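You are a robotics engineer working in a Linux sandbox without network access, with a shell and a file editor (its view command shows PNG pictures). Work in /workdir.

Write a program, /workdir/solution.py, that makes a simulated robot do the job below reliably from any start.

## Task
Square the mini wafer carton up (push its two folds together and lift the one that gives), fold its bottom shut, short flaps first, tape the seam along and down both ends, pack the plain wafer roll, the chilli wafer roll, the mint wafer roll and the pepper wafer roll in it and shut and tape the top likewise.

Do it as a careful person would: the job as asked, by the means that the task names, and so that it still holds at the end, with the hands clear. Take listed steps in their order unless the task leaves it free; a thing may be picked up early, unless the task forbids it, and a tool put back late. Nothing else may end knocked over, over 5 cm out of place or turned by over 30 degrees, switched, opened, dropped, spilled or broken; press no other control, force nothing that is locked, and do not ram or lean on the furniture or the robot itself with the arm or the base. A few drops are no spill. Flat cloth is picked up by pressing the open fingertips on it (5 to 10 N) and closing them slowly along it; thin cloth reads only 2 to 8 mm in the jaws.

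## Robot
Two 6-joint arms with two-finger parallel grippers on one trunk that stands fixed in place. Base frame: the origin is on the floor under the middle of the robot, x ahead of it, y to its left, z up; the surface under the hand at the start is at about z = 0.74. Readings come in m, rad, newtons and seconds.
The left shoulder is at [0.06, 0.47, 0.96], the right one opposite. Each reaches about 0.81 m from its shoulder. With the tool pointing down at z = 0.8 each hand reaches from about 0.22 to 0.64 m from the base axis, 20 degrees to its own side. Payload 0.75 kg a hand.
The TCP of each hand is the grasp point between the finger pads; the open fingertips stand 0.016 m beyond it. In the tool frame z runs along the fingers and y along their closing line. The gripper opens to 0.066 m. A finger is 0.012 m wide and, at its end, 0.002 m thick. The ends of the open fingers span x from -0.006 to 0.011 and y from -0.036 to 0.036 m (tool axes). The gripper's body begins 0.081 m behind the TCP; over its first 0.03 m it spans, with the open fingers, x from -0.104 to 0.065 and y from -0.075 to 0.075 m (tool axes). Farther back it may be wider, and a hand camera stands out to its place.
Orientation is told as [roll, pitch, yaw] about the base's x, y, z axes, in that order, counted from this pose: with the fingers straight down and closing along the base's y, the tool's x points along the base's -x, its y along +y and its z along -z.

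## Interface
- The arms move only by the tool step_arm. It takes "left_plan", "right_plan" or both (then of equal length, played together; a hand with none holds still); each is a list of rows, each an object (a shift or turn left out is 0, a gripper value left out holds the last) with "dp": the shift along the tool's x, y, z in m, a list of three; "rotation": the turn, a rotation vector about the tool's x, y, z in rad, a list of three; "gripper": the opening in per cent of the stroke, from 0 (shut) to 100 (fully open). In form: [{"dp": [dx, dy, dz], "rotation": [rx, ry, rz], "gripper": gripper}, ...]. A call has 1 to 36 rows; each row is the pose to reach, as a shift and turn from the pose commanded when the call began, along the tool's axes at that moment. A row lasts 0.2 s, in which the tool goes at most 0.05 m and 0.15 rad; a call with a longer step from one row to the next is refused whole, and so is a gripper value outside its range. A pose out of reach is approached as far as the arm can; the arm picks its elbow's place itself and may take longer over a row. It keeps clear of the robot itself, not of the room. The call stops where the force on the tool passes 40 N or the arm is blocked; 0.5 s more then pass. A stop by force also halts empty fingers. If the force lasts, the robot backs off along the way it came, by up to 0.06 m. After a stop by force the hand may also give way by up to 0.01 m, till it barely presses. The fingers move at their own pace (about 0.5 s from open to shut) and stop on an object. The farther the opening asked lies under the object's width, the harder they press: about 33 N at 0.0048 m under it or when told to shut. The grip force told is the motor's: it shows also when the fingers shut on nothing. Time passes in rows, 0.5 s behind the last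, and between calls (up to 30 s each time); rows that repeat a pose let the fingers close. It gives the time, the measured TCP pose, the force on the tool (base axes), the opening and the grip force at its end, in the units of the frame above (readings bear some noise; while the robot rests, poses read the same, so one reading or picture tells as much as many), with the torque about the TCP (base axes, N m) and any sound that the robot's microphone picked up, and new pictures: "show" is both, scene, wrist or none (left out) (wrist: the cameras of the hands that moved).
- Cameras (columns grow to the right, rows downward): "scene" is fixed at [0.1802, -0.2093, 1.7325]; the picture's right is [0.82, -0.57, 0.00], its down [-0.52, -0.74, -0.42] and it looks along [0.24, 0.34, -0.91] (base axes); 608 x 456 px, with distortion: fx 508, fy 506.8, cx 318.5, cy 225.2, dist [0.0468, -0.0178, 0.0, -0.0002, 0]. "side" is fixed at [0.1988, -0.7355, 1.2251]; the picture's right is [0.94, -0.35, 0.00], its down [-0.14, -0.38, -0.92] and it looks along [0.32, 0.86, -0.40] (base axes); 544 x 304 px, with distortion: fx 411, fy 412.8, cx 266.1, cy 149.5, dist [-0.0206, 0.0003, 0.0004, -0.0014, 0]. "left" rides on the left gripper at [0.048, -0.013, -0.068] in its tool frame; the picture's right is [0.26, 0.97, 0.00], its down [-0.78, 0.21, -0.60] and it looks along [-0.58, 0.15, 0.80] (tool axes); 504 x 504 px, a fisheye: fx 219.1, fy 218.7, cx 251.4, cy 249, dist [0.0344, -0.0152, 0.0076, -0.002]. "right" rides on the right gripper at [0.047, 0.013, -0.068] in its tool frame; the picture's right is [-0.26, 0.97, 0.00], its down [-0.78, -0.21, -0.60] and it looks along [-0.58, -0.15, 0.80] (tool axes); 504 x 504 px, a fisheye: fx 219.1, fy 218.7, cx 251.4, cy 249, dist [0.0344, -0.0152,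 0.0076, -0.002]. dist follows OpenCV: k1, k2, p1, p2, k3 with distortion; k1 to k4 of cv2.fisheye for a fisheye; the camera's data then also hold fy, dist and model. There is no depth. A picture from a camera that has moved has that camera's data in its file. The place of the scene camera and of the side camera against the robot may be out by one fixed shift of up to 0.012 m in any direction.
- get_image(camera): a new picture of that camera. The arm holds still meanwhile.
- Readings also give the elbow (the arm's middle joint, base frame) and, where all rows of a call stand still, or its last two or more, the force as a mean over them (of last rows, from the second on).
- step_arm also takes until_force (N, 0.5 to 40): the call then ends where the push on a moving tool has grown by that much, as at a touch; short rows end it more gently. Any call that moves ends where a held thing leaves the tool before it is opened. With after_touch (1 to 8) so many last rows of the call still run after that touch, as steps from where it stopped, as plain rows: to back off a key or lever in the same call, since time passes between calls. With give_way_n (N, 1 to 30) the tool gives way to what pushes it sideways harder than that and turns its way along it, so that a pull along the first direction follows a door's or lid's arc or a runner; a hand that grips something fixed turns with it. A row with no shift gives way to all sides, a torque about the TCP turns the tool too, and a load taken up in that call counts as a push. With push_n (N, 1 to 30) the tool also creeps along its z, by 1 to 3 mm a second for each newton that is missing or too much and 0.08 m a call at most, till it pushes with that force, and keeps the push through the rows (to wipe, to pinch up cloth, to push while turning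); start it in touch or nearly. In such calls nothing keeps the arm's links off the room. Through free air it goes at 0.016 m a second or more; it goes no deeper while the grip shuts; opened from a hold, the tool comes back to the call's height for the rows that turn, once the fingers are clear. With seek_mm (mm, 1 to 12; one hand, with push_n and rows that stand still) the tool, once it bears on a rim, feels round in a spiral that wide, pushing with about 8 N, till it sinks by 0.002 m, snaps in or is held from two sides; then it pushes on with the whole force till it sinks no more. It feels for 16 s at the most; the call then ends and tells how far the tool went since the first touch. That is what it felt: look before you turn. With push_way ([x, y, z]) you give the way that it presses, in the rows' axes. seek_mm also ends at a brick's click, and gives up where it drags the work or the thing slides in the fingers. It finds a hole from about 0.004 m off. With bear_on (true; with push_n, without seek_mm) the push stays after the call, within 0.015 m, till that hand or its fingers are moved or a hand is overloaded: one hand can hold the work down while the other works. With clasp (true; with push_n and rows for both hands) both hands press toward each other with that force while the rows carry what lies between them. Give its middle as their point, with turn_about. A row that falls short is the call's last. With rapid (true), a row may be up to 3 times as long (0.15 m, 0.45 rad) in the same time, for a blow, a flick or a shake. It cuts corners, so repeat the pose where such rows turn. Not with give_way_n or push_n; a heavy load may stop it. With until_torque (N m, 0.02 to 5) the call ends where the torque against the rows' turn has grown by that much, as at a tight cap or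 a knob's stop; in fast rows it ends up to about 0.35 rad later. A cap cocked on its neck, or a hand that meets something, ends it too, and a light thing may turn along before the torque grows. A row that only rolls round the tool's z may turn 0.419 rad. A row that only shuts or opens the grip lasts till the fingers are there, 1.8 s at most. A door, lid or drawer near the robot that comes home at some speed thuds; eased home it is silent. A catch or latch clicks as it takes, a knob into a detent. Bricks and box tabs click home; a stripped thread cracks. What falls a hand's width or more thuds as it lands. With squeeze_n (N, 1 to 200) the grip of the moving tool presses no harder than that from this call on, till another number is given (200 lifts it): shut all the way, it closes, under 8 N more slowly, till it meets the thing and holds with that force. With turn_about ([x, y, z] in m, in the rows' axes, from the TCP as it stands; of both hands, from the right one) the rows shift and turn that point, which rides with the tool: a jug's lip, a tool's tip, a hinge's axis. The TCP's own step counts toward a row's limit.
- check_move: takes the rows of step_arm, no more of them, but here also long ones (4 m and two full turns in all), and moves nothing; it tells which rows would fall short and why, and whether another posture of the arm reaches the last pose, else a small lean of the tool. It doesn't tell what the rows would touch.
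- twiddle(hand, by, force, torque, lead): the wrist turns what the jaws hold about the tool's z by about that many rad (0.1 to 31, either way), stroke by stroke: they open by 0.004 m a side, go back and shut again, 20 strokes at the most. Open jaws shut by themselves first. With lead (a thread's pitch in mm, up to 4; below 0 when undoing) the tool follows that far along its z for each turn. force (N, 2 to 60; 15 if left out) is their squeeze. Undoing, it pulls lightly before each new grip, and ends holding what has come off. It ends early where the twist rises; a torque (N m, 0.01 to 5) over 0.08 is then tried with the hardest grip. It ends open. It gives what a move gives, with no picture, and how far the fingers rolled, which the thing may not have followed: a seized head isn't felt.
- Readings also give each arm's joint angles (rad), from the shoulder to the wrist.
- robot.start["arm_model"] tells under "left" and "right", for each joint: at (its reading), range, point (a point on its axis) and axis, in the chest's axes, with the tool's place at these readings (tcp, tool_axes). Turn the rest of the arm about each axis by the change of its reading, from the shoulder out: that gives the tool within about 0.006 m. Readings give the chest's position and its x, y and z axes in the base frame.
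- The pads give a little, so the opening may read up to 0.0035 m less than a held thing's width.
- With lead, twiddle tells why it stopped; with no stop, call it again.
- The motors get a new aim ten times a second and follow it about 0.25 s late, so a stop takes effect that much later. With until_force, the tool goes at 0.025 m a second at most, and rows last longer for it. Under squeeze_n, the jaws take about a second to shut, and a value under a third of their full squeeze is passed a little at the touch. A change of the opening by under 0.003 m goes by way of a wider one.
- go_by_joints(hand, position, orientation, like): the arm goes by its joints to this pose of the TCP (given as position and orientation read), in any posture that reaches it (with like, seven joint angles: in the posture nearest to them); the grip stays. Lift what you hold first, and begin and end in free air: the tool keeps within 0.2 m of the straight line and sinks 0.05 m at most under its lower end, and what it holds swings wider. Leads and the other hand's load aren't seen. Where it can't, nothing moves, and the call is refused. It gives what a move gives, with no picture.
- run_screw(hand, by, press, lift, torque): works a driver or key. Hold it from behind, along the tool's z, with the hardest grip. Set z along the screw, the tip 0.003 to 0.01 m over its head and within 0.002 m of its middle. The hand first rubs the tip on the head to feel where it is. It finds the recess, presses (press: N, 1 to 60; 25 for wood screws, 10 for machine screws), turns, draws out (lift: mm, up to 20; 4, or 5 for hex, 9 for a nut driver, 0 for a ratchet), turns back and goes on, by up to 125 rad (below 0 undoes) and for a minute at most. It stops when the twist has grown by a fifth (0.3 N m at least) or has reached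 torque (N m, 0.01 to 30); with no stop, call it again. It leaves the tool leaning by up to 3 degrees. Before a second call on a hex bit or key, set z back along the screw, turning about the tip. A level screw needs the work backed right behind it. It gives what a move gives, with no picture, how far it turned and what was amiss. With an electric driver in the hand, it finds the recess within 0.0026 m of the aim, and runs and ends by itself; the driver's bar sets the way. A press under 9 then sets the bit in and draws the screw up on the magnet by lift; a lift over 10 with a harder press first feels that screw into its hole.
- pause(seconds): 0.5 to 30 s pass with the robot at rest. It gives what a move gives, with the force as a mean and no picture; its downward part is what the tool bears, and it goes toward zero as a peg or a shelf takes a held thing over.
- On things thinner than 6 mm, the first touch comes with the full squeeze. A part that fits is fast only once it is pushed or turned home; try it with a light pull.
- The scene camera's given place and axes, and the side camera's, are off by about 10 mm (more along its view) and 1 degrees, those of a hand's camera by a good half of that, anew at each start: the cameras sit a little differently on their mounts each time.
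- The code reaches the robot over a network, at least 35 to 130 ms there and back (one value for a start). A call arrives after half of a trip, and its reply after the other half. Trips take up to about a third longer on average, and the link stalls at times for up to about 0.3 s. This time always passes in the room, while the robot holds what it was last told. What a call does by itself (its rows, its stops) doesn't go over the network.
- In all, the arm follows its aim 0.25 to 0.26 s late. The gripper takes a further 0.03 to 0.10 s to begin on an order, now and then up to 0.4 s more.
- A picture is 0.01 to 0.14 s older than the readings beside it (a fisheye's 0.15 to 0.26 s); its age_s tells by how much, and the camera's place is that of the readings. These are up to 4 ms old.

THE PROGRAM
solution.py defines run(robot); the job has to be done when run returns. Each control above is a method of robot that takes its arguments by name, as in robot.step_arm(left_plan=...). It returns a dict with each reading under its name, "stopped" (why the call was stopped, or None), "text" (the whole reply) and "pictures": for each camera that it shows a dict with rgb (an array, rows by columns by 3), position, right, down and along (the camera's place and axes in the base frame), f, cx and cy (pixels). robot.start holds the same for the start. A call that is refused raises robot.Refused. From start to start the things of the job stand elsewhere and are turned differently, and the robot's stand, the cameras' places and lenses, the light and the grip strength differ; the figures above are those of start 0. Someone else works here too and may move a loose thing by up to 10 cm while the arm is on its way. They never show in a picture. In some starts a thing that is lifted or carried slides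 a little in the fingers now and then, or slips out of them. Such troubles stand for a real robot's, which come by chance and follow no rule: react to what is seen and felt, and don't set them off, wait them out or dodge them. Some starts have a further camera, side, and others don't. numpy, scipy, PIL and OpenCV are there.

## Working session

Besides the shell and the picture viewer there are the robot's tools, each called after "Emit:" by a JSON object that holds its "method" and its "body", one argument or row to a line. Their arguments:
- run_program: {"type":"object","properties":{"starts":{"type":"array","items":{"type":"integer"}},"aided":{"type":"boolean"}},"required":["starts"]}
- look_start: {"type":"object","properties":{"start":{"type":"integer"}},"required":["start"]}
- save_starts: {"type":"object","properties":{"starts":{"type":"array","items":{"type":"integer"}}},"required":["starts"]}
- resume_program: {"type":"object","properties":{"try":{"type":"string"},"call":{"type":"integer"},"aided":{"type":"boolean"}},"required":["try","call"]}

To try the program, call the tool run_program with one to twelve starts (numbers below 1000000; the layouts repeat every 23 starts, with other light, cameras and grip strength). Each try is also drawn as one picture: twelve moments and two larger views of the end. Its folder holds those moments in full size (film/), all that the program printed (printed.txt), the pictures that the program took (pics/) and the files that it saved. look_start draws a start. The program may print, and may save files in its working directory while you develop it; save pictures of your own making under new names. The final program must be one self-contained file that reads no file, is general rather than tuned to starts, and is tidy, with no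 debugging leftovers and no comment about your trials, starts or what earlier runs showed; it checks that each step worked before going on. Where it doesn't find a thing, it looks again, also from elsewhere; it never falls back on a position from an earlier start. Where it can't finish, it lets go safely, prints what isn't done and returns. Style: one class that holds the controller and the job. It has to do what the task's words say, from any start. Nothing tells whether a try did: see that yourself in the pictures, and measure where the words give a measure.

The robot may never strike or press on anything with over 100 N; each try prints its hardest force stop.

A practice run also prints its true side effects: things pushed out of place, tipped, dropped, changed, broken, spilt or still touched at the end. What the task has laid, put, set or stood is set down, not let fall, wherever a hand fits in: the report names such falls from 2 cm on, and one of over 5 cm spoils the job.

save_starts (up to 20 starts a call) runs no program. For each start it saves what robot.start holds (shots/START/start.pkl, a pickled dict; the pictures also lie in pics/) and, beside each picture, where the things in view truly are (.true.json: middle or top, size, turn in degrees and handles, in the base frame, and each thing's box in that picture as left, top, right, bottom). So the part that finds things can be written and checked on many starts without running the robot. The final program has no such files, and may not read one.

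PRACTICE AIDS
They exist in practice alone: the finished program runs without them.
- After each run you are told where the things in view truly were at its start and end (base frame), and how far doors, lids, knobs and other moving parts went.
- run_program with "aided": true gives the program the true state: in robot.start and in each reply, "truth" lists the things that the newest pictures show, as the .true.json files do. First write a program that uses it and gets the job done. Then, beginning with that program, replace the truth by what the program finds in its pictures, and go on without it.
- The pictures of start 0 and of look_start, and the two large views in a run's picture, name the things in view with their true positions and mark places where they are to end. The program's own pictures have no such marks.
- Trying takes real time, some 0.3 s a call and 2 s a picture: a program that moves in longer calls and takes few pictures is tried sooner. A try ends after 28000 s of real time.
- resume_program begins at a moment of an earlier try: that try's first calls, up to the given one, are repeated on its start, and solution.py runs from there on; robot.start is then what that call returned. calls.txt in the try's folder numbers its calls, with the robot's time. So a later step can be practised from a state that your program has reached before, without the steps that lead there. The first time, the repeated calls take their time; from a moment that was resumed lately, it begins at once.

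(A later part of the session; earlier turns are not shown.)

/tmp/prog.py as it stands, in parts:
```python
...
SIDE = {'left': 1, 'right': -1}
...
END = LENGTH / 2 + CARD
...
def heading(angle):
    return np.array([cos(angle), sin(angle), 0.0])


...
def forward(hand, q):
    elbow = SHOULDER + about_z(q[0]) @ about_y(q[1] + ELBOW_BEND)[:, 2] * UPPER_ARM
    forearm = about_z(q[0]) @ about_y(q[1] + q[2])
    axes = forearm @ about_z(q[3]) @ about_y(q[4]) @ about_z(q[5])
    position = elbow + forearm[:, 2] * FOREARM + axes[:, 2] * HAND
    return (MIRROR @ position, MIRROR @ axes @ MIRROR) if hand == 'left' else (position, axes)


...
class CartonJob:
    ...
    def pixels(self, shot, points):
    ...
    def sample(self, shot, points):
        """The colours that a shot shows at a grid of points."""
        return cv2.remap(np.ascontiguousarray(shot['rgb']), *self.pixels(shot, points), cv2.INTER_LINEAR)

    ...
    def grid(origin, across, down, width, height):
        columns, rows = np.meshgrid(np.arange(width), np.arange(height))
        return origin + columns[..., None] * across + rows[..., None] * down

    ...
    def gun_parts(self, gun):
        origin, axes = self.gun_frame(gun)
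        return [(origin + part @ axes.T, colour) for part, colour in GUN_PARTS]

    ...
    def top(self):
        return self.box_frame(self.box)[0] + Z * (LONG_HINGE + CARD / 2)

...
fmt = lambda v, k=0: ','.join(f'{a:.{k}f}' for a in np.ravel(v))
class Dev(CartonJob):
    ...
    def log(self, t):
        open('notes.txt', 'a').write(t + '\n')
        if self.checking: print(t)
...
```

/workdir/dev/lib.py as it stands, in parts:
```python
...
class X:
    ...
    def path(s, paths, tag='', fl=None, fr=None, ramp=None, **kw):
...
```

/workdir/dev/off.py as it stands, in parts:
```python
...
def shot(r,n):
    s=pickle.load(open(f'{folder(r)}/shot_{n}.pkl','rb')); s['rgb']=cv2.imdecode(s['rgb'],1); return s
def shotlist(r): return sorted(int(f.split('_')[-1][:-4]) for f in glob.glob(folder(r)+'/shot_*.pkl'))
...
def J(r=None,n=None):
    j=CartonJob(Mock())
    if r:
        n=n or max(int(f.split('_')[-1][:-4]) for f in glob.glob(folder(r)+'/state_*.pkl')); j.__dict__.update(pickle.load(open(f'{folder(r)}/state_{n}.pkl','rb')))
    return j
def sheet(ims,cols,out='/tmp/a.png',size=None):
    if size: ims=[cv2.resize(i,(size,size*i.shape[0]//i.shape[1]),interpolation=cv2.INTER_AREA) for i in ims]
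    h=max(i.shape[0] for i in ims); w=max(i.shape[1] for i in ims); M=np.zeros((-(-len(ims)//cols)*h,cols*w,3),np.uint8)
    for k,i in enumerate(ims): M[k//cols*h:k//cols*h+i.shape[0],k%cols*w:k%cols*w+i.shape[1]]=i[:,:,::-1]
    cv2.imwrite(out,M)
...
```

View /tmp/a.png

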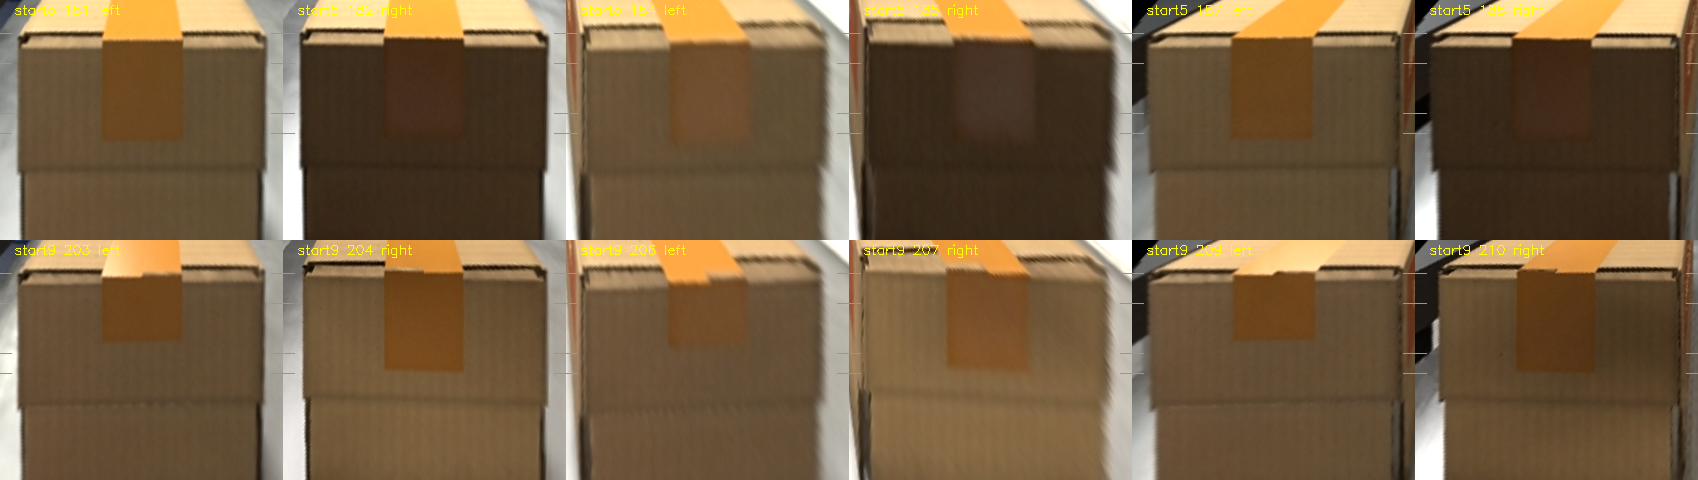

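```bash
cd /workdir && awk -F'[# ]' '$2>=160 && $2<=183' runs/085_start9/moves.txt | cut -c1-190; echo; awk -F'[# ]' '$2>=138 && $2<=160' runs/085_start5/moves.txt | cut -c1-190; grep -n -i "tape" runs/085_start9/printed.txt | head; ls runs/085_start9 | grep -v -E "state_|shot_"
```

```text
#161 tape_seam |r 572,-199,1028 e=1,0,-7 F=7,2,-2 g=22/33 
#162 tape_seam |r 557,-186,1030 e=-2,4,-5 F=10,0,-4 g=22/32 
#163 tape_seam |r 557,-188,1031 e=-1,3,-6 F=4,-3,-7 g=22/33 
#164 tape_seam |r 557,-188,1034 e=-2,3,-4 F=4,-3,-7 g=23/33 
#165 tape_seam |r 557,-188,1035 e=-1,2,-3 F=3,-4,-7 g=23/33 heard: rip
#166 tape_seam |r 559,-188,1066 e=-0,2,-3 F=3,-4,-7 g=23/33 heard: rip
#167 tape_seam |r 543,-177,1098 e=3,-0,-5 F=7,3,-1 g=22/32 heard: rip
#169 tape_seam |r 541,-175,1085 e=0,1,-6 F=5,1,8 g=22/33 
#170 tape_seam |r 432,-101,1095 e=-0,-1,-4 F=5,2,3 g=22/33 heard: rip, rip, rip
#171 hold_edge |l 333,-55,947 e=-2,1,-1 F=1,-4,-1 g=33/0 
#172 hold_edge |l 332,25,976 e=-2,1,-3 F=2,-4,0 g=0/26 
#173 hold_edge |l 417,-45,913 e=0,-1,-4 F=-3,4,1 g=0/25 
#174 hold_edge |l 415,-44,898 e=-2,-1,-3 F=3,-2,20 g=0/26 
#175 tape_seam |r 253,26,1091 e=-2,-1,-3 F=-1,-5,-0 g=22/33 heard: rip, rip, rip, rip
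#176 tape_seam |r 147,103,994 e=-1,0,-2 F=3,-8,-4 g=22/33 
#177 tape_seam |r 164,92,992 e=3,-2,-4 F=-5,10,-5 g=22/33 heard: rip
#178 tape_seam |r 164,91,971 e=2,-2,-2 F=-3,3,-2 g=22/33 
#179 tape_seam |r 149,101,1017 e=-2,1,-4 F=-1,0,-7 g=22/33 
#180 tape_seam |r 149,101,1038 e=-2,1,-5 F=-1,0,-6 g=22/33 
#181 tape_seam |r 152,99,1060 e=-3,1,-5 F=-0,1,-6 g=22/33 heard: snap
#182 tape_seam |r 203,65,1150 e=-2,3,-3 F=0,0,-6 g=22/33 
#183 tape_seam |l 418,6,980 e=1,-0,-1 F=4,-4,-0 g=0/26 

#139 tape_seam |r 568,-209,1031 e=1,0,-5 F=7,1,-2 g=22/27 
#140 tape_seam |r 552,-195,1032 e=-2,4,-4 F=8,-0,-2 g=22/27 
#141 tape_seam |r 552,-196,1034 e=-3,4,-4 F=4,-2,-6 g=22/27 
#142 tape_seam |r 553,-196,1037 e=-2,4,-2 F=3,-2,-7 g=23/27 heard: rip
#143 tape_seam |r 553,-197,1071 e=-2,3,0 F=-0,-2,-7 g=23/27 heard: rip
#144 tape_seam |r 537,-186,1099 e=1,0,-4 F=6,2,-2 g=22/27 
#146 tape_seam |r 535,-185,1086 e=-2,1,-6 F=1,1,1 g=22/27 heard: rip
#147 tape_seam |r 429,-108,1096 e=-0,-1,-4 F=4,2,3 g=22/27 heard: rip, rip, rip
#148 hold_edge |l 334,-57,947 e=-1,-0,-2 F=2,-4,-0 g=33/0 
#149 hold_edge |l 334,23,979 e=-1,0,-0 F=1,-4,0 g=0/22 
#150 hold_edge |l 419,-46,914 e=0,-0,-3 F=-3,5,-0 g=0/21 
#151 hold_edge |l 417,-45,895 e=-1,1,-6 F=3,-2,21 g=0/21 
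#152 tape_seam |r 254,22,1091 e=0,-0,-4 F=0,-4,0 g=22/27 heard: rip, rip, rip
#153 tape_seam |r 147,101,994 e=-1,1,-3 F=2,-7,-5 g=22/26 
#154 tape_seam |r 164,89,995 e=4,-2,-2 F=-4,10,-5 g=22/27 
#155 tape_seam |r 166,87,994 e=2,-1,-3 F=-4,8,-4 g=22/27 
#156 tape_seam |r 170,84,994 e=2,-1,-3 F=-5,10,-4 g=23/26 heard: rip
#157 tape_seam |r 171,82,971 e=1,-1,-1 F=-4,3,-3 g=23/27 heard: rip
#158 tape_seam |r 149,98,1016 e=-1,1,-5 F=-0,1,-6 g=23/27 
#159 tape_seam |r 150,99,1039 e=-0,1,-5 F=-0,1,-6 g=23/27 heard: snap
#160 tape_seam |r 203,60,1150 e=-1,1,-4 F=0,1,-7 g=22/28 
calls.txt
film
film.png
moves.txt
notes.txt
pics
printed.txt
solution.py
```

```bash
cd /workdir && grep -h " rips " runs/0[6-8]*/printed.txt runs/08*/notes.txt | cut -c1-150; grep -h -B1 -A0 "down wall\|top wall\| up wall" runs/069*/printed.txt runs/074*/printed.txt | cut -c1-220
```

```text
   rips 6 [1, 1, 0, 1, 3, 4, 0, 0, 0, 1, 0, 0] 11 snap 1 (0.1986, -0.055, 35)
   rips 6 0.009 [2, 1, 0, 1, 3, 4, 0, 0, 1, 2] 14 snap 1 (0.21860000000000002, -0.005, 33)
#240 rips 16 0.019 [0, 0, 0, 0, 0, 0, 0, 0, 0, 0, 0, 0] 0 snap 0 (0.2286, 0.05, 25)
#159 rips 10 0.014 [1, 1, 0, 1, 3, 3, 0, 0, 0, 1, 1] 11 snap 1 (0.2086, -0.02, 38)
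#181 rips 13 0.004 [1, 1, 1, 0, 3, 4, 0, 1, 0] 11 snap 1 (0.21860000000000002, -0.005, 33)
#255 rips 6 0.009 [1, 1, 0, 1, 3, 3, 0, 0, 1, 0] 10 snap 1 (0.21860000000000002, -0.005, 33)
#332 rips 16 0.009 [0, 2, 0, 1, 3, 5, 0, 0, 1, 0] 12 snap 1 (0.21860000000000002, -0.005, 33)
   held 0.898 0.135 0.032 0.146 -49.799 0.709 178.744
#161 up wall 90 bot 90/90/90/90 top 2/-0/0/? c=374,-92,854 yaw -36 tilt 90 roller -144,-4,-6 est -128,0,-5 g=22.4/33
--
#167 half wall 90 bot 90/90/90/90 top 2/0/0/? c=374,-92,854 yaw -36 tilt 90 roller -16,2,16 est -14,3,12 g=21.5/33
#174 top wall 90 bot 90/90/90/90 top ?/1/0/? c=374,-90,854 yaw -36 tilt 90 roller 110,1,17 est 113,3,14 g=21.5/33
#179 down wall 90 bot 90/90/90/90 top ?/1/0/? c=374,-90,854 yaw -36 tilt 90 roller 104,2,16 est 111,1,-6 g=23.2/33
--
   held 0.904 0.134 0.031 0.147 -50.483 0.508 179.088
#378 up wall 90 bot 90/90/?/90 top 90/90/90/90 c=386,-94,782 yaw -37 tilt 90 roller -145,1,-6 est -128,1,-7 g=22.2/33
--
#384 half wall 90 bot 90/90/?/90 top 90/90/90/90 c=386,-94,782 yaw -37 tilt 90 roller -17,2,15 est -12,4,11 g=21.6/33
#391 top wall 90 bot 90/90/?/90 top 90/90/90/90 c=385,-94,782 yaw -37 tilt 90 roller 111,4,17 est 112,5,13 g=21.6/33
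#397 down wall 90 bot 90/90/?/90 top 90/90/90/90 c=385,-94,782 yaw -37 tilt 90 roller 135,3,-46 est 131,3,-41 g=21.8/33
```

```bash
cd /workdir && for s in 0 9 5; do echo == $s; awk -F'[# ]' '$2>=92 && $2<=112' runs/085_start$s/moves.txt | cut -c1-190; done; awk -F'[# ]' '$2>=114 && $2<=133' runs/085_start9/moves.txt | cut -c1-190
```

```text
== 0
#92 travel |l 340,79,948 e=-0,1,-1 F=1,0,1 g=0/25 |r 432,-172,961 e=0,-1,-1 F=0,0,2 g=66/0 
#95 shut_flaps |l 340,38,885 e=-1,-1,4 F=-0,0,6 g=0/26 |r 434,-131,898 e=2,1,4 F=1,-1,7 g=66/0 
#96 shut_flaps |l 340,38,884 e=-1,-1,3 F=-0,1,23 g=0/26 |r 434,-131,897 e=2,0,3 F=4,2,20 g=65/0 
#97 shut_flaps |r 406,-129,905 e=2,-0,4 F=6,4,19 g=29/0 
#98 shut_flaps |l 340,99,970 e=-0,1,-1 F=3,-3,-1 g=0/26 
#99 shut_flaps |l 270,-55,953 e=-0,1,-2 F=-0,-1,2 g=0/26 
#100 shut_flaps |l 319,-63,951 e=-10,-6,7 F=-9,4,5 g=0/26 
#101 shut_flaps |l 323,-62,895 e=-27,-5,-3 F=-15,2,19 g=0/26 
#102 shut_flaps |r 425,-128,913 e=5,-1,4 F=-1,-4,4 g=62/0 
#103 shut_flaps |r 421,-188,1026 e=1,-1,-1 F=1,-0,-2 g=61/0 
#104 travel |r 386,-205,1066 e=1,-1,0 F=1,-0,-3 g=66/0 
#106 travel |r 460,-102,1006 e=-0,0,-1 F=-5,-2,-2 g=0/25 
#107 shut_flaps |r 466,-104,950 e=-0,-0,-3 F=0,1,2 g=0/25 
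#108 shut_flaps |r 429,-99,896 e=4,-5,-3 F=4,-6,17 g=0/24 
#110 shut_flaps |l 351,-56,997 e=1,1,-1 F=1,-0,-2 g=0/26 |r 426,-96,1001 e=0,-1,2 F=3,2,-0 g=0/25 
#111 travel |l 426,96,1065 e=0,-0,0 F=-0,-1,-2 g=66/0 |r 428,-214,1064 e=-0,0,-2 F=4,2,2 g=66/0 
== 9
#92 travel |l 339,80,947 e=-1,1,-1 F=1,-0,2 g=0/26 |r 431,-171,960 e=-1,-0,-2 F=-0,-0,1 g=66/0 
#95 shut_flaps |l 340,37,884 e=-0,-2,3 F=-0,1,6 g=0/26 |r 434,-130,900 e=2,0,6 F=1,-1,8 g=66/0 
#96 shut_flaps |l 339,38,883 e=-1,-1,2 F=0,-3,21 g=0/26 |r 432,-130,899 e=0,1,5 F=3,1,18 g=65/0 
#97 shut_flaps |r 405,-128,906 e=2,-0,5 F=4,2,24 g=28/0 
#98 shut_flaps |l 338,100,968 e=-2,1,-2 F=2,-2,-1 g=0/26 
#99 shut_flaps |l 269,-55,952 e=-1,0,-2 F=0,-0,1 g=0/26 
#100 shut_flaps |l 317,-62,949 e=-12,-6,5 F=-8,5,5 g=0/26 
#101 shut_flaps |l 320,-61,893 e=-28,-5,-5 F=-14,7,19 g=0/26 
#102 shut_flaps |r 426,-128,915 e=5,-2,6 F=-0,-2,5 g=61/0 
#103 shut_flaps |r 420,-186,1023 e=0,-1,-4 F=0,0,-2 g=62/0 
#104 travel |r 381,-201,1056 e=1,-1,-0 F=0,-0,-3 g=66/0 
#106 travel |r 457,-103,1006 e=0,-0,-1 F=-4,-3,-1 g=0/25 
#107 shut_flaps |r 462,-104,950 e=-0,0,-2 F=0,1,2 g=0/26 
#108 shut_flaps |r 428,-101,898 e=6,-5,-1 F=3,-5,18 g=0/25 
#110 shut_flaps |l 349,-55,998 e=-1,1,0 F=0,-1,-2 g=0/26 |r 422,-95,997 e=-0,0,-2 F=-1,-1,-3 g=0/25 
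#111 travel |l 420,94,1064 e=-0,-0,1 F=-1,-1,-2 g=66/0 |r 420,-213,1055 e=-0,-1,-2 F=4,2,1 g=66/0 
== 5
#92 travel |l 343,84,946 e=-1,1,-3 F=1,-0,1 g=0/21 |r 433,-170,960 e=1,-1,-1 F=0,0,2 g=66/0 
#95 shut_flaps |l 344,42,885 e=0,-1,5 F=-0,-1,5 g=0/21 |r 434,-128,896 e=1,1,3 F=1,-2,6 g=66/0 
#96 shut_flaps |l 343,43,882 e=-1,-0,1 F=0,-1,22 g=0/21 |r 433,-128,895 e=0,0,2 F=3,1,19 g=65/0 
#97 shut_flaps |r 408,-127,905 e=3,-1,4 F=3,3,22 g=28/0 
#98 shut_flaps |l 343,104,970 e=-1,1,-0 F=2,-2,-1 g=0/21 
#99 shut_flaps |l 271,-49,951 e=-1,1,-3 F=0,-1,2 g=0/21 
#100 shut_flaps |l 320,-58,948 e=-11,-6,3 F=-9,5,4 g=0/21 
#101 shut_flaps |l 338,-55,902 e=-13,-3,4 F=-9,1,22 g=0/21 
#102 shut_flaps |r 426,-126,913 e=4,-2,4 F=-1,-3,5 g=62/0 
#103 shut_flaps |r 421,-186,1026 e=-0,-2,-1 F=0,0,-3 g=62/0 
#104 travel |r 382,-206,1060 e=0,-0,0 F=0,0,-2 g=66/0 
#106 travel |r 435,-83,1006 e=-0,-1,-2 F=-4,-3,-1 g=0/19 
#107 shut_flaps |r 441,-84,949 e=-1,-1,-3 F=1,1,1 g=0/20 
#108 shut_flaps |r 403,-81,896 e=3,-4,-3 F=4,-4,17 g=0/19 
#110 shut_flaps |l 354,-53,998 e=1,-1,-0 F=0,-1,-2 g=0/21 |r 401,-78,999 e=0,-0,0 F=0,-0,-2 g=0/19 
#111 travel |l 389,110,1061 e=-1,1,-2 F=3,-3,0 g=66/0 |r 394,-208,1059 e=-0,-0,-1 F=4,1,2 g=66/0 
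#114 travel |l 423,76,946 e=1,2,-3 F=1,-1,2 g=0/25 |r 440,-192,960 e=-0,-2,-2 F=2,1,2 g=66/0 
#117 shut_flaps |l 410,35,882 e=-1,-2,2 F=-0,-1,4 g=0/25 |r 454,-150,909 e=3,2,15 F=0,-2,13 g=65/0 
#118 shut_flaps |l 411,35,881 e=-0,-2,0 F=3,-2,19 g=0/25 |r 454,-150,908 e=3,2,14 F=1,-0,26 g=65/0 
#119 shut_flaps |r 428,-142,913 e=3,-1,11 F=3,0,21 g=32/0 
#120 shut_flaps |l 430,93,974 e=2,-1,4 F=1,-0,-1 g=0/25 
#121 shut_flaps |l 317,-35,953 e=1,0,-2 F=1,0,1 g=0/24 
#122 shut_flaps |l 368,-56,946 e=-6,-4,2 F=-7,5,3 g=0/25 
#123 shut_flaps |l 383,-61,896 e=-10,-3,-2 F=-7,4,15 g=0/24 
#124 shut_flaps |r 445,-144,921 e=4,-0,12 F=-4,-6,11 g=61/0 
#125 shut_flaps |r 424,-203,1024 e=-0,-1,-3 F=1,0,-2 g=62/0 
#126 travel |r 424,-209,1056 e=-0,-1,-1 F=-4,-1,-2 g=66/0 
#128 travel |r 462,-97,1007 e=0,-0,-1 F=-4,-3,-1 g=0/24 
#129 shut_flaps |r 468,-98,953 e=1,0,0 F=0,-0,1 g=0/24 
#130 shut_flaps |r 430,-92,898 e=2,-5,-1 F=2,-8,18 g=0/24 
#132 shut_flaps |l 394,-58,997 e=0,-0,-1 F=-1,-1,-2 g=0/25 |r 428,-86,996 e=-0,1,-3 F=-1,-1,-2 g=0/24 
#133 travel |l 429,105,1061 e=-0,0,-2 F=3,-4,0 g=66/0 |r 429,-203,1054 e=0,-1,-3 F=2,2,-1 g=66/0 
```

```bash
cd /workdir && for a in "0 123 132" "0 177 186" "9 146 154" "9 295 303" "5 124 132" "5 234 243"; do set -- $a; echo == $a; awk -F'[# ]' -v a=$2 -v b=$3 '$2>=a && $2<=b' runs/085_start$1/moves.txt | cut -c1-190; done; cat runs/085_start0/printed.txt | cut -c1-250 | head -20
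```

```text
== 0 123 132
#123 travel |r 391,-399,933 e=-0,-0,-1 F=1,0,2 g=66/0 
#125 travel |r 334,-352,870 e=0,0,-0 F=1,-0,2 g=66/0 
#127 take_gun |r 335,-351,751 e=1,1,1 F=1,0,2 g=66/0 
#128 take_gun |r 334,-351,750 e=-0,1,-0 F=1,0,7 g=22/33 
#129 take_gun |r 405,-341,903 e=1,-2,-0 F=-4,-1,-5 g=22/33 
#130 take_gun |r 405,-341,981 e=1,-2,-2 F=1,0,-6 g=22/33 
#132 travel |r 591,-207,1129 e=1,-1,-0 F=-5,-0,-6 g=22/33 
== 0 177 186
#178 travel |r 343,-354,870 e=0,-0,-0 F=-0,0,1 g=66/0 
#180 take_gun |r 343,-354,751 e=0,-0,1 F=1,0,1 g=66/0 
#181 take_gun |r 342,-354,750 e=-0,-0,-0 F=0,0,4 g=22/33 
#182 take_gun |r 414,-344,903 e=1,-2,0 F=-4,-1,-5 g=22/33 
#183 take_gun |r 414,-343,982 e=1,-1,-2 F=-0,0,-6 g=22/33 
#185 retreat |l 392,73,1100 e=0,0,-1 F=-0,0,-2 g=66/0 
#186 retreat |l 392,74,1110 e=-0,1,-1 F=-3,2,-2 g=66/0 
== 9 146 154
#147 travel |r 341,-411,870 e=1,-0,0 F=4,0,0 g=66/0 
#149 take_gun |r 342,-409,751 e=2,2,1 F=1,0,2 g=66/0 
#150 take_gun |r 341,-410,750 e=1,1,0 F=1,0,6 g=22/33 
#151 take_gun |r 411,-408,903 e=-0,-1,-0 F=-4,1,-5 g=22/34 
#152 take_gun |r 410,-409,983 e=-1,-2,-1 F=0,0,-6 g=22/33 
#154 travel |r 587,-210,1139 e=-0,0,0 F=-5,-2,-6 g=22/33 
== 9 295 303
#296 travel |r 344,-403,867 e=0,0,-3 F=3,0,0 g=66/0 
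#298 take_gun |r 346,-402,750 e=2,1,0 F=1,0,1 g=66/0 
#299 take_gun |r 346,-402,750 e=2,1,-0 F=2,-0,6 g=22/33 
#300 take_gun |r 416,-399,902 e=0,-2,-2 F=-4,-1,-4 g=22/33 
#301 take_gun |r 415,-399,979 e=-0,-2,-5 F=0,0,-6 g=22/33 
#303 travel |r 592,-208,1135 e=1,-1,-0 F=-5,-2,-6 g=22/33 
== 5 124 132
#125 travel |r 338,-408,871 e=0,0,1 F=3,0,-1 g=66/0 
#127 take_gun |r 338,-407,749 e=1,1,-1 F=1,1,2 g=66/0 
#128 take_gun |r 337,-407,749 e=-0,1,-1 F=0,-0,4 g=23/27 
#129 take_gun |r 408,-405,902 e=-0,-0,-1 F=-4,-0,-5 g=22/27 
#130 take_gun |r 409,-406,982 e=1,-2,-1 F=1,1,-6 g=22/27 
#132 travel |r 580,-219,1139 e=-1,1,-2 F=-6,-2,-7 g=22/28 
== 5 234 243
#235 travel |r 342,-409,871 e=1,-0,1 F=2,-0,-0 g=66/0 
#237 take_gun |r 342,-408,751 e=1,0,1 F=1,0,2 g=66/0 
#238 take_gun |r 342,-408,751 e=1,0,1 F=2,0,5 g=22/27 
#239 take_gun |r 415,-405,907 e=0,0,0 F=0,-1,0 g=0/19  STOP stopped in row 16 (right hand): the held thing left the tool; the comm
#240 retreat |l 384,77,1103 e=1,3,4 F=1,-0,-1 g=66/0 
#241 retreat |l 385,77,1111 e=2,3,3 F=-3,2,-3 g=66/0 
#242 retreat |r 416,-405,953 e=1,-0,7 F=-1,0,-3 g=0/19 
#243 retreat |r 415,-406,980 e=0,-1,6 F=0,-0,-2 g=0/19 
Trouble with taping the bottom: the right arm does not reach [ 0.381 -0.085  1.106].
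Trouble with taping the bottom: the gun is not to be made out in the hand.
Trouble with taping the bottom: the right arm does not reach [ 0.387 -0.084  1.187].
FAILED taping the bottom did not work
```

```bash
cd /workdir && cat > /tmp/t.py <<'E'
import sys; sys.path.insert(0,'/workdir/dev')
from off import *
ims=[]
for r,n in (('085_start0',131),('085_start0',138),('085_start9',153),('085_start9',302)):
    j=J(r,n); s=shot(r,n); position, axes = forward('right', s['q'] + j.offset['right'])
    parts=[(position + part @ axes.T, colour) for part, colour in j.gun_parts(j.held)]
    im=s['rgb'].copy()
    for P,c in parts:
        u,v=j.pixels(s,P)
        for a,b in zip(u,v): cv2.circle(im,(int(a),int(b)),1,(0,255,0),-1)
    ims.append(im)
    t=s['T'].get('red tape gun'); print(t)
    if t: print('handle in tool',(np.array(t['handles'][0])-position)@axes, 'centre',(np.array(t['centre'])-position)@axes, j.held)
sheet(ims,4,size=420)
E
python /tmp/t.py
```

```text
{'name': 'red tape gun', 'centre': [0.457, -0.316, 0.99], 'size': [0.307, 0.125, 0.058], 'yaw': 10.0, 'tilt': 13, 'foot_top_z': [0.928, 1.052], 'handles': [[0.37, -0.348, 1.011]]}
handle in tool [-0.0355  0.0009 -0.0127] centre [ 0.0559 -0.0153  0.0074] {'x': -0.0251728156419935, 'y': 0, 'z': -0.031085838458278836, 'yaw': 0, 'pitch': -51, 'roll': 180}
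{'name': 'red tape gun', 'centre': [0.589, -0.24, 1.089], 'size': [0.307, 0.125, 0.058], 'yaw': -146.0, 'tilt': 74, 'foot_top_z': [0.928, 1.25], 'handles': [[0.597, -0.215, 1.18]]}
handle in tool [-0.0425 -0.0042 -0.0118] centre [ 0.0482 -0.0215  0.0095] {'x': np.float64(-0.03434173084446329), 'y': np.float64(-6.195977409586008e-05), 'z': np.float64(-0.03461519546238109), 'yaw': np.float64(-0.60343878674911), 'pitch': np.float64(-28.626142125482595), 'roll': np.float64(179.62820397014383)}
{'name': 'red tape gun', 'centre': [0.454, -0.395, 0.96], 'size': [0.307, 0.125, 0.058], 'yaw': 3.0, 'tilt': 50, 'foot_top_z': [0.824, 1.096], 'handles': [[0.395, -0.415, 1.032]]}
handle in tool [-0.0153  0.0053 -0.0333] centre [ 0.0452 -0.0118  0.0382] {'x': -0.0251728156419935, 'y': 0, 'z': -0.031085838458278836, 'yaw': 0, 'pitch': -51, 'roll': 180}
{'name': 'red tape gun', 'centre': [0.466, -0.383, 0.98], 'size': [0.307, 0.125, 0.058], 'yaw': 4.0, 'tilt': 21, 'foot_top_z': [0.897, 1.063], 'handles': [[0.38, -0.407, 1.014]]}
handle in tool [-0.0353  0.005  -0.0187] centre [ 0.0526 -0.0121  0.0146] {'x': -0.0251728156419935, 'y': 0, 'z': -0.031085838458278836, 'yaw': 0, 'pitch': -51, 'roll': 180}
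```

View /tmp/a.png

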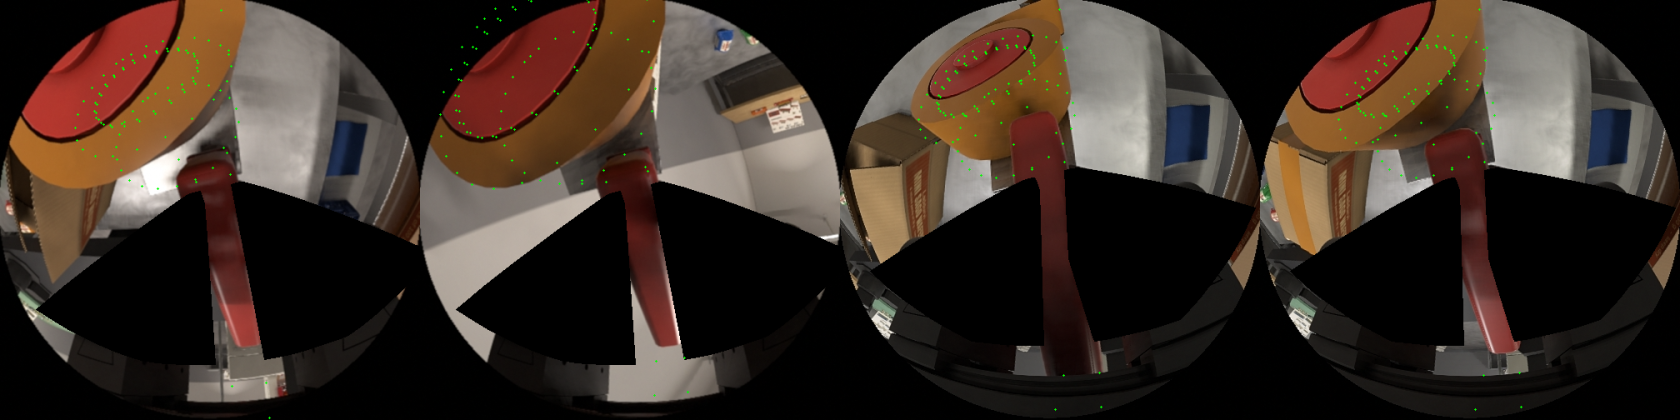

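```bash
cd /workdir && cat runs/085_start3/notes.txt | cut -c1-170; awk -F'[# ]' '$2>=46 && $2<=90' runs/085_start3/moves.txt | cut -c1-210; for s in 0 5 9; do echo; awk -F'[# ]' '$2>=52 && $2<=66' runs/085_start$s/moves.txt | cut -c1-190; done
```

```text
#38 box 478,-18 yaw 84 roll 0 sh 2 fl 0,0,0,0 fit 0.96 || wall 2 bot 0/0/0/-0 top 0/0/0/-0 c=475,-17,746
== finding the things #38 t=97
#41 approach 0.002 1.000
#48 box 342,-93 yaw 97 roll 0 sh 2 fl 0,0,0,0 fit 0.99 || wall 2 bot ?/0/0/0 top 0/?/0/0 c=342,-92,746 yaw -83 tilt 0
#51 approach 0.001 0.915
#68 box 342,-80 yaw 97 roll 0 sh 2 fl 0,0,0,0 fit 0.99 || wall 2 bot ?/0/0/-0 top ?/0/0/-0 c=342,-78,746 yaw -83 tilt 0
#71 approach 0.001 0.965
#99 box 342,-80 yaw 97 roll 0 sh 2 fl 0,0,0,0 fit 0.10,0.09,0.20,0.17 || wall 33 bot 1/0/0/1 top -0/-0/0/1 c=329,54,795 yaw -92 tilt 13
#46 travel |l 343,64,956 e=-1,2,-3 F=4,-3,-0 g=66/0 |r 342,-257,947 e=-2,0,-1 F=3,2,-1 g=66/0 
#49 travel |l 317,109,839 e=-1,0,-2 F=0,-1,2 g=3/0 |r 367,-294,842 e=1,1,1 F=-3,-1,-0 g=2/0 
#52 square_up |l 317,111,759 e=-1,2,-2 F=0,0,2 g=3/0 |r 367,-295,761 e=0,-0,-1 F=0,2,1 g=2/0 
#53 square_up |l 316,113,743 e=-2,3,0 F=-5,10,16 g=4/2 |r 364,-295,744 e=-2,-0,-1 F=-2,-1,3 g=2/0 
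#54 square_up |r 366,-276,746 e=2,1,1 F=-2,-1,1 g=2/0 
#55 square_up |l 316,113,741 e=-2,4,-1 F=-10,22,18 g=2/0 |r 366,-273,746 e=2,4,1 F=-0,-13,1 g=0/0 
#56 square_up |r 367,-273,745 e=2,4,3 F=-0,-18,6 g=0/0 
#57 square_up |r 365,-271,777 e=1,3,2 F=2,-15,-2 g=0/0 
#58 square_up |r 368,-265,814 e=0,0,0 F=0,-1,1 g=2/0  STOP stopped in row 7 (left hand): the force on the tool passed its limit a
#59 retreat |l 317,126,784 e=-0,9,3 F=3,-3,-4 g=0/0 
#60 retreat |l 319,125,979 e=2,7,5 F=0,-1,-3 g=0/0 
#61 retreat |r 369,-275,856 e=1,-2,3 F=0,0,-4 g=2/0 
#62 retreat |r 370,-275,976 e=1,-2,2 F=0,1,-3 g=2/0 
#63 travel |l 300,428,1040 e=-0,8,6 F=4,-1,1 g=0/0 
#64 travel |r 299,-421,1036 e=-1,-1,2 F=3,1,2 g=66/0 
#66 travel |l 352,75,964 e=1,6,4 F=-2,3,0 g=66/0 |r 348,-250,946 e=-2,1,-1 F=1,-0,2 g=66/0 
#69 travel |l 316,130,847 e=-0,8,5 F=1,0,1 g=2/0 |r 367,-284,842 e=-1,-2,0 F=-3,-1,1 g=3/0 
#72 square_up |l 316,132,765 e=-0,10,4 F=0,-1,1 g=2/0 |r 369,-284,762 e=1,-3,1 F=1,0,1 g=3/0 
#73 square_up |l 312,135,742 e=-4,13,-1 F=-3,3,6 g=2/0 |r 368,-283,746 e=0,-1,0 F=-2,-1,2 g=3/0 
#74 square_up |r 366,-263,745 e=1,0,-0 F=-1,-1,1 g=3/0 
#75 square_up |l 314,131,743 e=-2,9,1 F=-4,10,4 g=1/0 |r 365,-255,747 e=-0,8,1 F=-0,-9,1 g=2/0 
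#76 square_up |r 366,-255,745 e=0,8,4 F=-2,-11,5 g=2/0 
#77 square_up |r 365,-252,779 e=0,8,4 F=0,-7,-2 g=2/0 
#78 square_up |r 350,-166,878 e=-4,5,-0 F=-3,-7,1 g=18/0 
#79 square_up |r 351,-171,876 e=-3,1,-2 F=-1,-9,20 g=18/0 
#80 square_up |l 310,182,855 e=0,10,3 F=2,-2,-3 g=2/0 
#81 square_up |r 338,-125,860 e=-8,-12,-24 F=-3,-9,8 g=18/0 
#82 square_up |r 343,-82,876 e=2,-8,2 F=-8,-22,21 g=17/0 
#83 square_up |r 346,-77,879 e=0,0,0 F=1,-1,-0 g=19/0  STOP stopped in row 4 (right hand): the force on the tool passed its limit 
#84 retreat |l 315,191,895 e=6,11,5 F=0,0,-3 g=2/0 
#85 retreat |l 317,192,977 e=8,12,4 F=0,-0,-2 g=2/0 
#86 retreat |r 350,-84,928 e=3,0,10 F=0,-1,-2 g=16/0 
#87 retreat |r 350,-85,984 e=3,-1,10 F=-0,-1,-4 g=16/0 
#88 travel |l 300,433,1038 e=1,13,4 F=1,-0,-2 g=2/0 
#89 travel |r 298,-421,1036 e=-3,-2,2 F=2,1,2 g=66/0 

#52 square_up |l 370,165,761 e=-0,2,-0 F=0,0,2 g=3/0 |r 340,-244,762 e=1,-2,0 F=1,0,1 g=2/0 
#53 square_up |l 367,166,741 e=-3,3,-2 F=-8,9,17 g=3/1 |r 338,-245,744 e=-1,-2,-1 F=-2,-0,1 g=2/0 
#54 square_up |r 342,-225,746 e=1,-0,0 F=-2,-2,3 g=2/0 
#55 square_up |l 366,167,741 e=-3,4,-2 F=-9,19,18 g=1/0 |r 345,-220,747 e=4,5,1 F=-3,-12,1 g=1/0 
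#56 square_up |r 345,-219,746 e=3,6,5 F=-4,-18,8 g=0/0 
#57 square_up |r 344,-216,778 e=3,6,3 F=-1,-10,-2 g=1/0 
#58 square_up |r 347,-130,878 e=-1,3,-0 F=-4,-12,5 g=17/0 
#59 square_up |r 347,-131,877 e=-1,1,-1 F=-1,-9,25 g=18/0 
#60 square_up |l 374,214,851 e=0,1,-1 F=1,0,-3 g=2/0 
#61 square_up |r 351,-76,883 e=-1,-3,-1 F=1,-2,20 g=20/4 
#62 square_up |r 355,-36,874 e=0,-2,-0 F=-2,-5,13 g=19/2 
#63 square_up |r 354,-31,853 e=-2,-8,-16 F=-2,-8,6 g=18/0 
#65 square_up |r 348,-107,884 e=-2,1,-0 F=2,3,1 g=18/0 
#66 square_up |r 345,-168,943 e=-0,0,-1 F=3,3,-0 g=18/0 

#52 square_up |l 366,145,761 e=-1,1,-0 F=1,0,1 g=3/0 |r 335,-262,763 e=1,-1,1 F=-1,1,2 g=3/0 
#53 square_up |l 364,148,739 e=-3,4,-3 F=-5,7,11 g=3/1 |r 336,-263,746 e=2,-1,1 F=-0,-1,2 g=3/0 
#54 square_up |r 336,-244,745 e=1,-0,-0 F=-3,-2,3 g=3/0 
#55 square_up |l 364,149,738 e=-2,5,-4 F=-6,20,12 g=0/0 |r 338,-240,747 e=3,3,1 F=-3,-15,1 g=1/0 
#56 square_up |r 339,-239,746 e=4,4,4 F=-5,-21,9 g=0/0 
#57 square_up |r 338,-236,779 e=2,5,3 F=-1,-14,-1 g=1/0 
#58 square_up |r 343,-152,877 e=0,-0,-0 F=-5,-14,5 g=17/0 
#59 square_up |r 343,-152,877 e=0,-0,-0 F=-0,-13,28 g=18/0 
#60 square_up |l 372,196,851 e=1,2,-1 F=2,-2,-3 g=3/0 
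#61 square_up |r 348,-93,883 e=0,-2,-1 F=1,-2,21 g=20/5 
#62 square_up |r 352,-55,874 e=1,-2,0 F=-2,-7,14 g=19/1 
#63 square_up |r 349,-51,853 e=-2,-9,-16 F=-4,-10,6 g=18/0 
#65 square_up |r 343,-126,884 e=-2,0,0 F=2,3,1 g=18/0 
#66 square_up |r 339,-187,943 e=-1,-0,-0 F=3,3,-1 g=18/0 

#52 square_up |l 369,156,759 e=-0,2,-3 F=0,0,2 g=4/0 |r 337,-252,761 e=0,-0,-0 F=0,0,1 g=4/0 
#53 square_up |l 369,158,741 e=-0,4,-1 F=-2,5,12 g=4/1 |r 337,-252,745 e=-0,-1,-0 F=-1,-0,2 g=4/0 
#54 square_up |r 340,-233,746 e=1,0,0 F=-3,-3,2 g=4/0 
#55 square_up |l 369,158,741 e=-0,3,-2 F=-4,18,14 g=2/0 |r 342,-229,748 e=3,5,2 F=-4,-13,1 g=2/0 
#56 square_up |r 342,-228,747 e=3,5,5 F=-5,-17,7 g=2/0 
#57 square_up |r 342,-224,779 e=3,6,4 F=-1,-10,-2 g=2/0 
#58 square_up |r 344,-137,879 e=-2,4,1 F=-3,-7,1 g=18/0 
#59 square_up |r 344,-139,878 e=-2,3,0 F=-0,-7,20 g=19/1 
#60 square_up |l 371,205,851 e=-2,1,-1 F=1,0,-2 g=4/0 
#61 square_up |r 349,-83,884 e=-1,-1,-0 F=-0,-3,21 g=20/4 
#62 square_up |r 353,-44,875 e=-0,-2,1 F=-1,-6,15 g=19/1 
#63 square_up |r 352,-40,854 e=-2,-9,-15 F=-2,-8,6 g=18/0 
#65 square_up |r 348,-117,885 e=-0,0,2 F=3,3,1 g=19/0 
#66 square_up |r 342,-177,943 e=-1,-1,-1 F=3,3,-0 g=19/0 
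```

```bash
cd /workdir && cat runs/085_start5/printed.txt | cut -c1-400 | head -40; ls runs/085_start5/film; cat > /tmp/t.py <<'E'
import sys; sys.path.insert(0,'/workdir/dev')
from off import *
for n in shotlist('085_start5'):
    t=shot('085_start5',n)['T'].get('red tape gun')
    if t and n>100: print(n,t['centre'],t['yaw'],t.get('tilt'),t['handles'])
E
python /tmp/t.py
```

```text
Trouble with taping the bottom: the carton does not stay in its place.
#239 take_gun |r 415,-405,907 e=0,0,0 F=0,-1,0 g=0/19  STOP stopped in row 16 (right hand): the held thing left the tool; the comm
Trouble with taping the bottom: stopped in row 16 (right hand): the held thing left the tool; the commanded pose is now the measured one.
FAILED taping the bottom did not work
00_0s.png
01_34s.png
02_57s.png
03_98s.png
04_123s.png
05_146s.png
06_187s.png
07_226s.png
08_297s.png
09_370s.png
10_438s.png
11_538s.png
115 [0.384, -0.376, 0.769] 10.0 0 [[0.295, -0.41, 0.769]]
116 [0.384, -0.376, 0.769] 10.0 0 [[0.295, -0.41, 0.769]]
122 [0.384, -0.376, 0.769] 10.0 0 [[0.295, -0.41, 0.769]]
124 [0.384, -0.376, 0.769] 10.0 0 [[0.295, -0.41, 0.769]]
126 [0.384, -0.376, 0.769] 10.0 0 [[0.295, -0.41, 0.769]]
131 [0.448, -0.38, 0.958] 3.0 51 [[0.391, -0.4, 1.031]]
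134 [0.58, -0.232, 1.096] 151.0 89 [[0.572, -0.225, 1.191]]
138 [0.58, -0.231, 1.097] 150.0 90 [[0.572, -0.225, 1.191]]
145 [0.532, -0.198, 1.052] 149.0 89 [[0.53, -0.195, 1.147]]
181 [0.393, -0.382, 0.769] 4.0 0 [[0.301, -0.405, 0.769]]
182 [0.393, -0.382, 0.769] 4.0 0 [[0.301, -0.405, 0.769]]
184 [0.393, -0.382, 0.769] 4.0 0 [[0.301, -0.405, 0.769]]
185 [0.393, -0.382, 0.769] 4.0 0 [[0.301, -0.405, 0.769]]
187 [0.393, -0.382, 0.769] 4.0 0 [[0.301, -0.405, 0.769]]
188 [0.393, -0.382, 0.769] 4.0 0 [[0.301, -0.405, 0.769]]
197 [0.393, -0.382, 0.769] 4.0 0 [[0.301, -0.405, 0.769]]
199 [0.393, -0.382, 0.769] 4.0 0 [[0.301, -0.405, 0.769]]
201 [0.393, -0.382, 0.769] 4.0 0 [[0.301, -0.405, 0.769]]
206 [0.457, -0.382, 0.958] 2.0 51 [[0.399, -0.402, 1.03]]
209 [0.579, -0.233, 1.096] 153.0 89 [[0.571, -0.226, 1.19]]
211 [0.579, -0.233, 1.095] 153.0 89 [[0.572, -0.226, 1.19]]
213 [0.579, -0.232, 1.095] 153.0 89 [[0.572, -0.226, 1.19]]
215 [0.579, -0.232, 1.095] 153.0 89 [[0.572, -0.226, 1.189]]
217 [0.579, -0.232, 1.094] 153.0 89 [[0.572, -0.225, 1.189]]
219 [0.579, -0.232, 1.094] 153.0 89 [[0.572, -0.225, 1.189]]
234 [0.391, -0.382, 0.769] 4.0 0 [[0.298, -0.405, 0.769]]
236 [0.391, -0.382, 0.769] 4.0 0 [[0.298, -0.405, 0.769]]
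```

View /workdir/runs/085_start5/film.png

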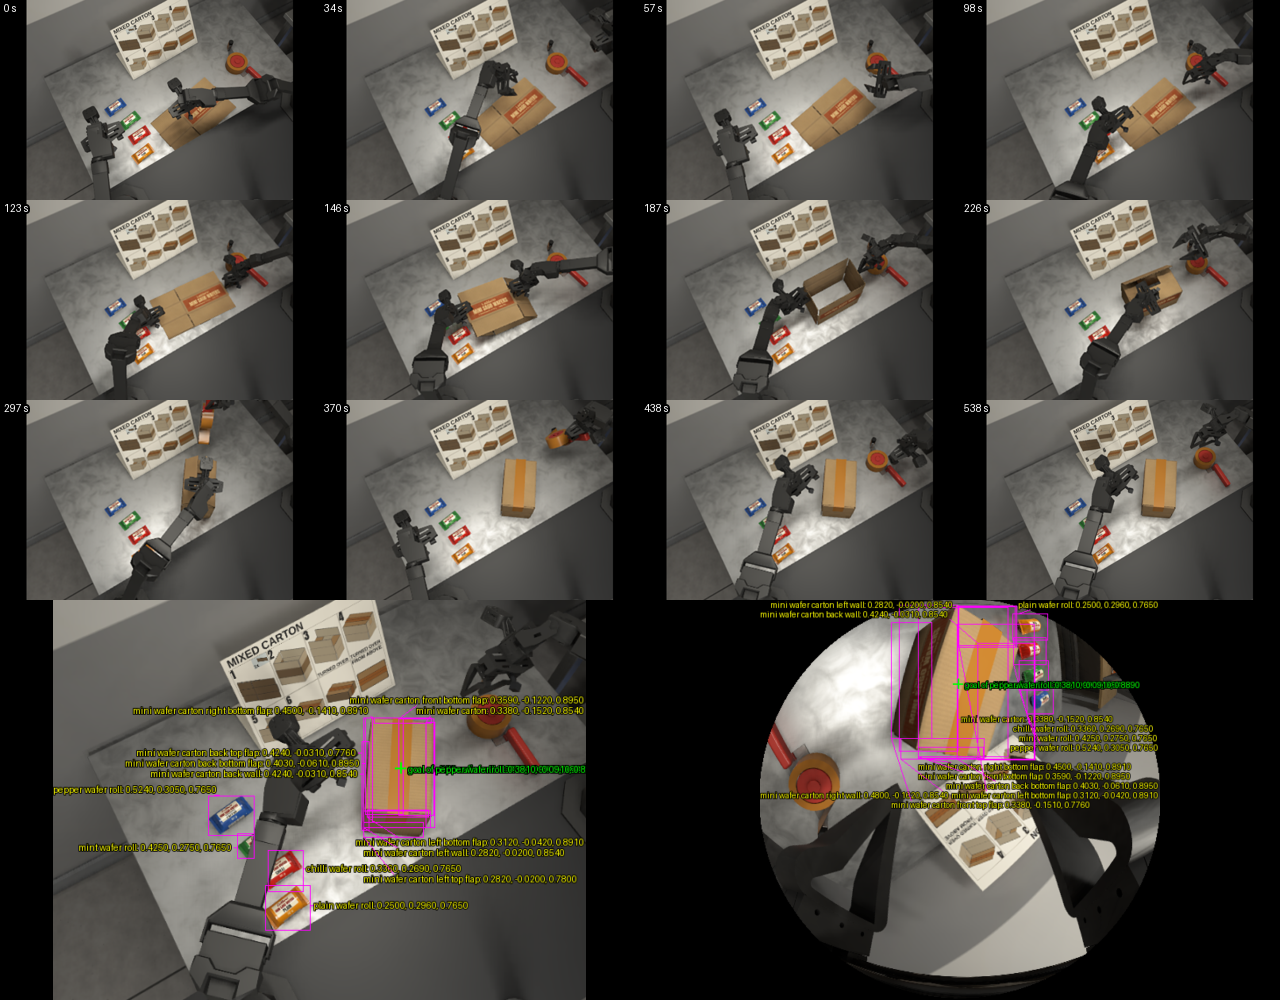

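```bash
cd /workdir && cat > /tmp/t.py <<'E'
import sys; sys.path.insert(0,'/workdir/dev')
from off import *
def diff(j,shot,spot,run,across):
    points = j.grid(spot - across * 0.056 - run * 0.004, across * 0.002, run * 0.002, 57, 5)
    t=np.diff(np.log(j.sample(shot,points)+8.0),axis=-1)
    m=np.median(t[:,22:35],axis=(0,1))
    return min(np.linalg.norm(m-np.median(t[:,s],axis=(0,1))) for s in (slice(0,11),slice(-11,None)))
for r,n,ns in (('085_start5',188,(181,182,184,185,187,188)),('085_start9',210,(203,204,206,207,209,210)),('085_start9',284,(277,278,280,281,283,284)),('085_start9',361,(354,355))):
    j=J(r,n)
    along, across = heading(j.box['yaw']), heading(j.box['yaw'] - 90)
    for k in ns:
        s=shot(r,k); h=s['hand']
        print(r,k,h[0],'top',fmt([diff(j,s,j.top()+along*u,along,across) for u in np.linspace(-0.108,0.108,9)],2),' end',fmt([diff(j,s,j.top()+along*SIDE[h]*END-Z*d,Z,across) for d in (0.018,0.03,0.05,0.072,0.1,0.12)],2))
E
python /tmp/t.py
```

```text
085_start5 181 l top 0.57,0.63,0.63,0.64,0.64,0.65,0.66,0.66,0.64  end 0.38,0.35,0.30,0.01,0.01,0.01
085_start5 182 r top 0.61,0.62,0.61,0.59,0.58,0.57,0.56,0.53,0.52  end 0.15,0.10,0.08,0.01,0.01,0.01
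085_start5 184 l top 0.59,0.61,0.60,0.61,0.60,0.62,0.61,0.60,0.58  end 0.17,0.15,0.14,0.01,0.01,0.00
085_start5 185 r top 0.56,0.58,0.58,0.58,0.58,0.58,0.58,0.57,0.58  end 0.12,0.12,0.13,0.01,0.02,0.02
085_start5 187 l top 0.50,0.56,0.57,0.58,0.58,0.59,0.60,0.60,0.61  end 0.40,0.36,0.32,0.02,0.01,0.01
085_start5 188 r top 0.46,0.48,0.48,0.44,0.41,0.39,0.38,0.36,0.32  end 0.15,0.10,0.08,0.00,0.02,0.01
085_start9 203 l top 0.44,0.43,0.44,0.46,0.45,0.45,0.42,0.36,0.30  end 0.40,0.39,0.00,0.01,0.01,0.01
085_start9 204 r top 0.58,0.56,0.56,0.53,0.52,0.49,0.46,0.43,0.40  end 0.44,0.41,0.42,0.00,0.01,0.00
085_start9 206 l top 0.40,0.42,0.44,0.46,0.48,0.49,0.51,0.52,0.52  end 0.22,0.20,0.01,0.01,0.00,0.02
085_start9 207 r top 0.50,0.50,0.51,0.51,0.52,0.52,0.52,0.51,0.50  end 0.21,0.19,0.27,0.00,0.00,0.00
085_start9 209 l top 0.27,0.26,0.23,0.22,0.21,0.19,0.17,0.12,0.10  end 0.43,0.43,0.01,0.01,0.01,0.01
085_start9 210 r top 0.41,0.42,0.39,0.37,0.34,0.32,0.31,0.28,0.30  end 0.36,0.30,0.27,0.01,0.00,0.01
085_start9 277 l top 0.44,0.43,0.46,0.46,0.46,0.46,0.41,0.37,0.31  end 0.40,0.39,0.00,0.00,0.00,0.01
085_start9 278 r top 0.56,0.56,0.55,0.53,0.51,0.49,0.45,0.42,0.40  end 0.45,0.42,0.43,0.01,0.00,0.01
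085_start9 280 l top 0.40,0.43,0.45,0.46,0.48,0.51,0.52,0.53,0.52  end 0.21,0.22,0.02,0.01,0.01,0.01
085_start9 281 r top 0.51,0.50,0.51,0.52,0.53,0.53,0.52,0.51,0.51  end 0.22,0.20,0.26,0.00,0.01,0.01
085_start9 283 l top 0.27,0.24,0.23,0.22,0.21,0.19,0.17,0.14,0.11  end 0.45,0.43,0.01,0.01,0.01,0.00
085_start9 284 r top 0.39,0.42,0.40,0.37,0.35,0.32,0.31,0.28,0.28  end 0.35,0.29,0.25,0.01,0.00,0.01
085_start9 354 l top 0.44,0.43,0.45,0.46,0.47,0.46,0.41,0.37,0.31  end 0.41,0.39,0.00,0.00,0.01,0.01
085_start9 355 r top 0.57,0.57,0.56,0.53,0.52,0.48,0.46,0.44,0.39  end 0.44,0.42,0.44,0.01,0.00,0.01
```

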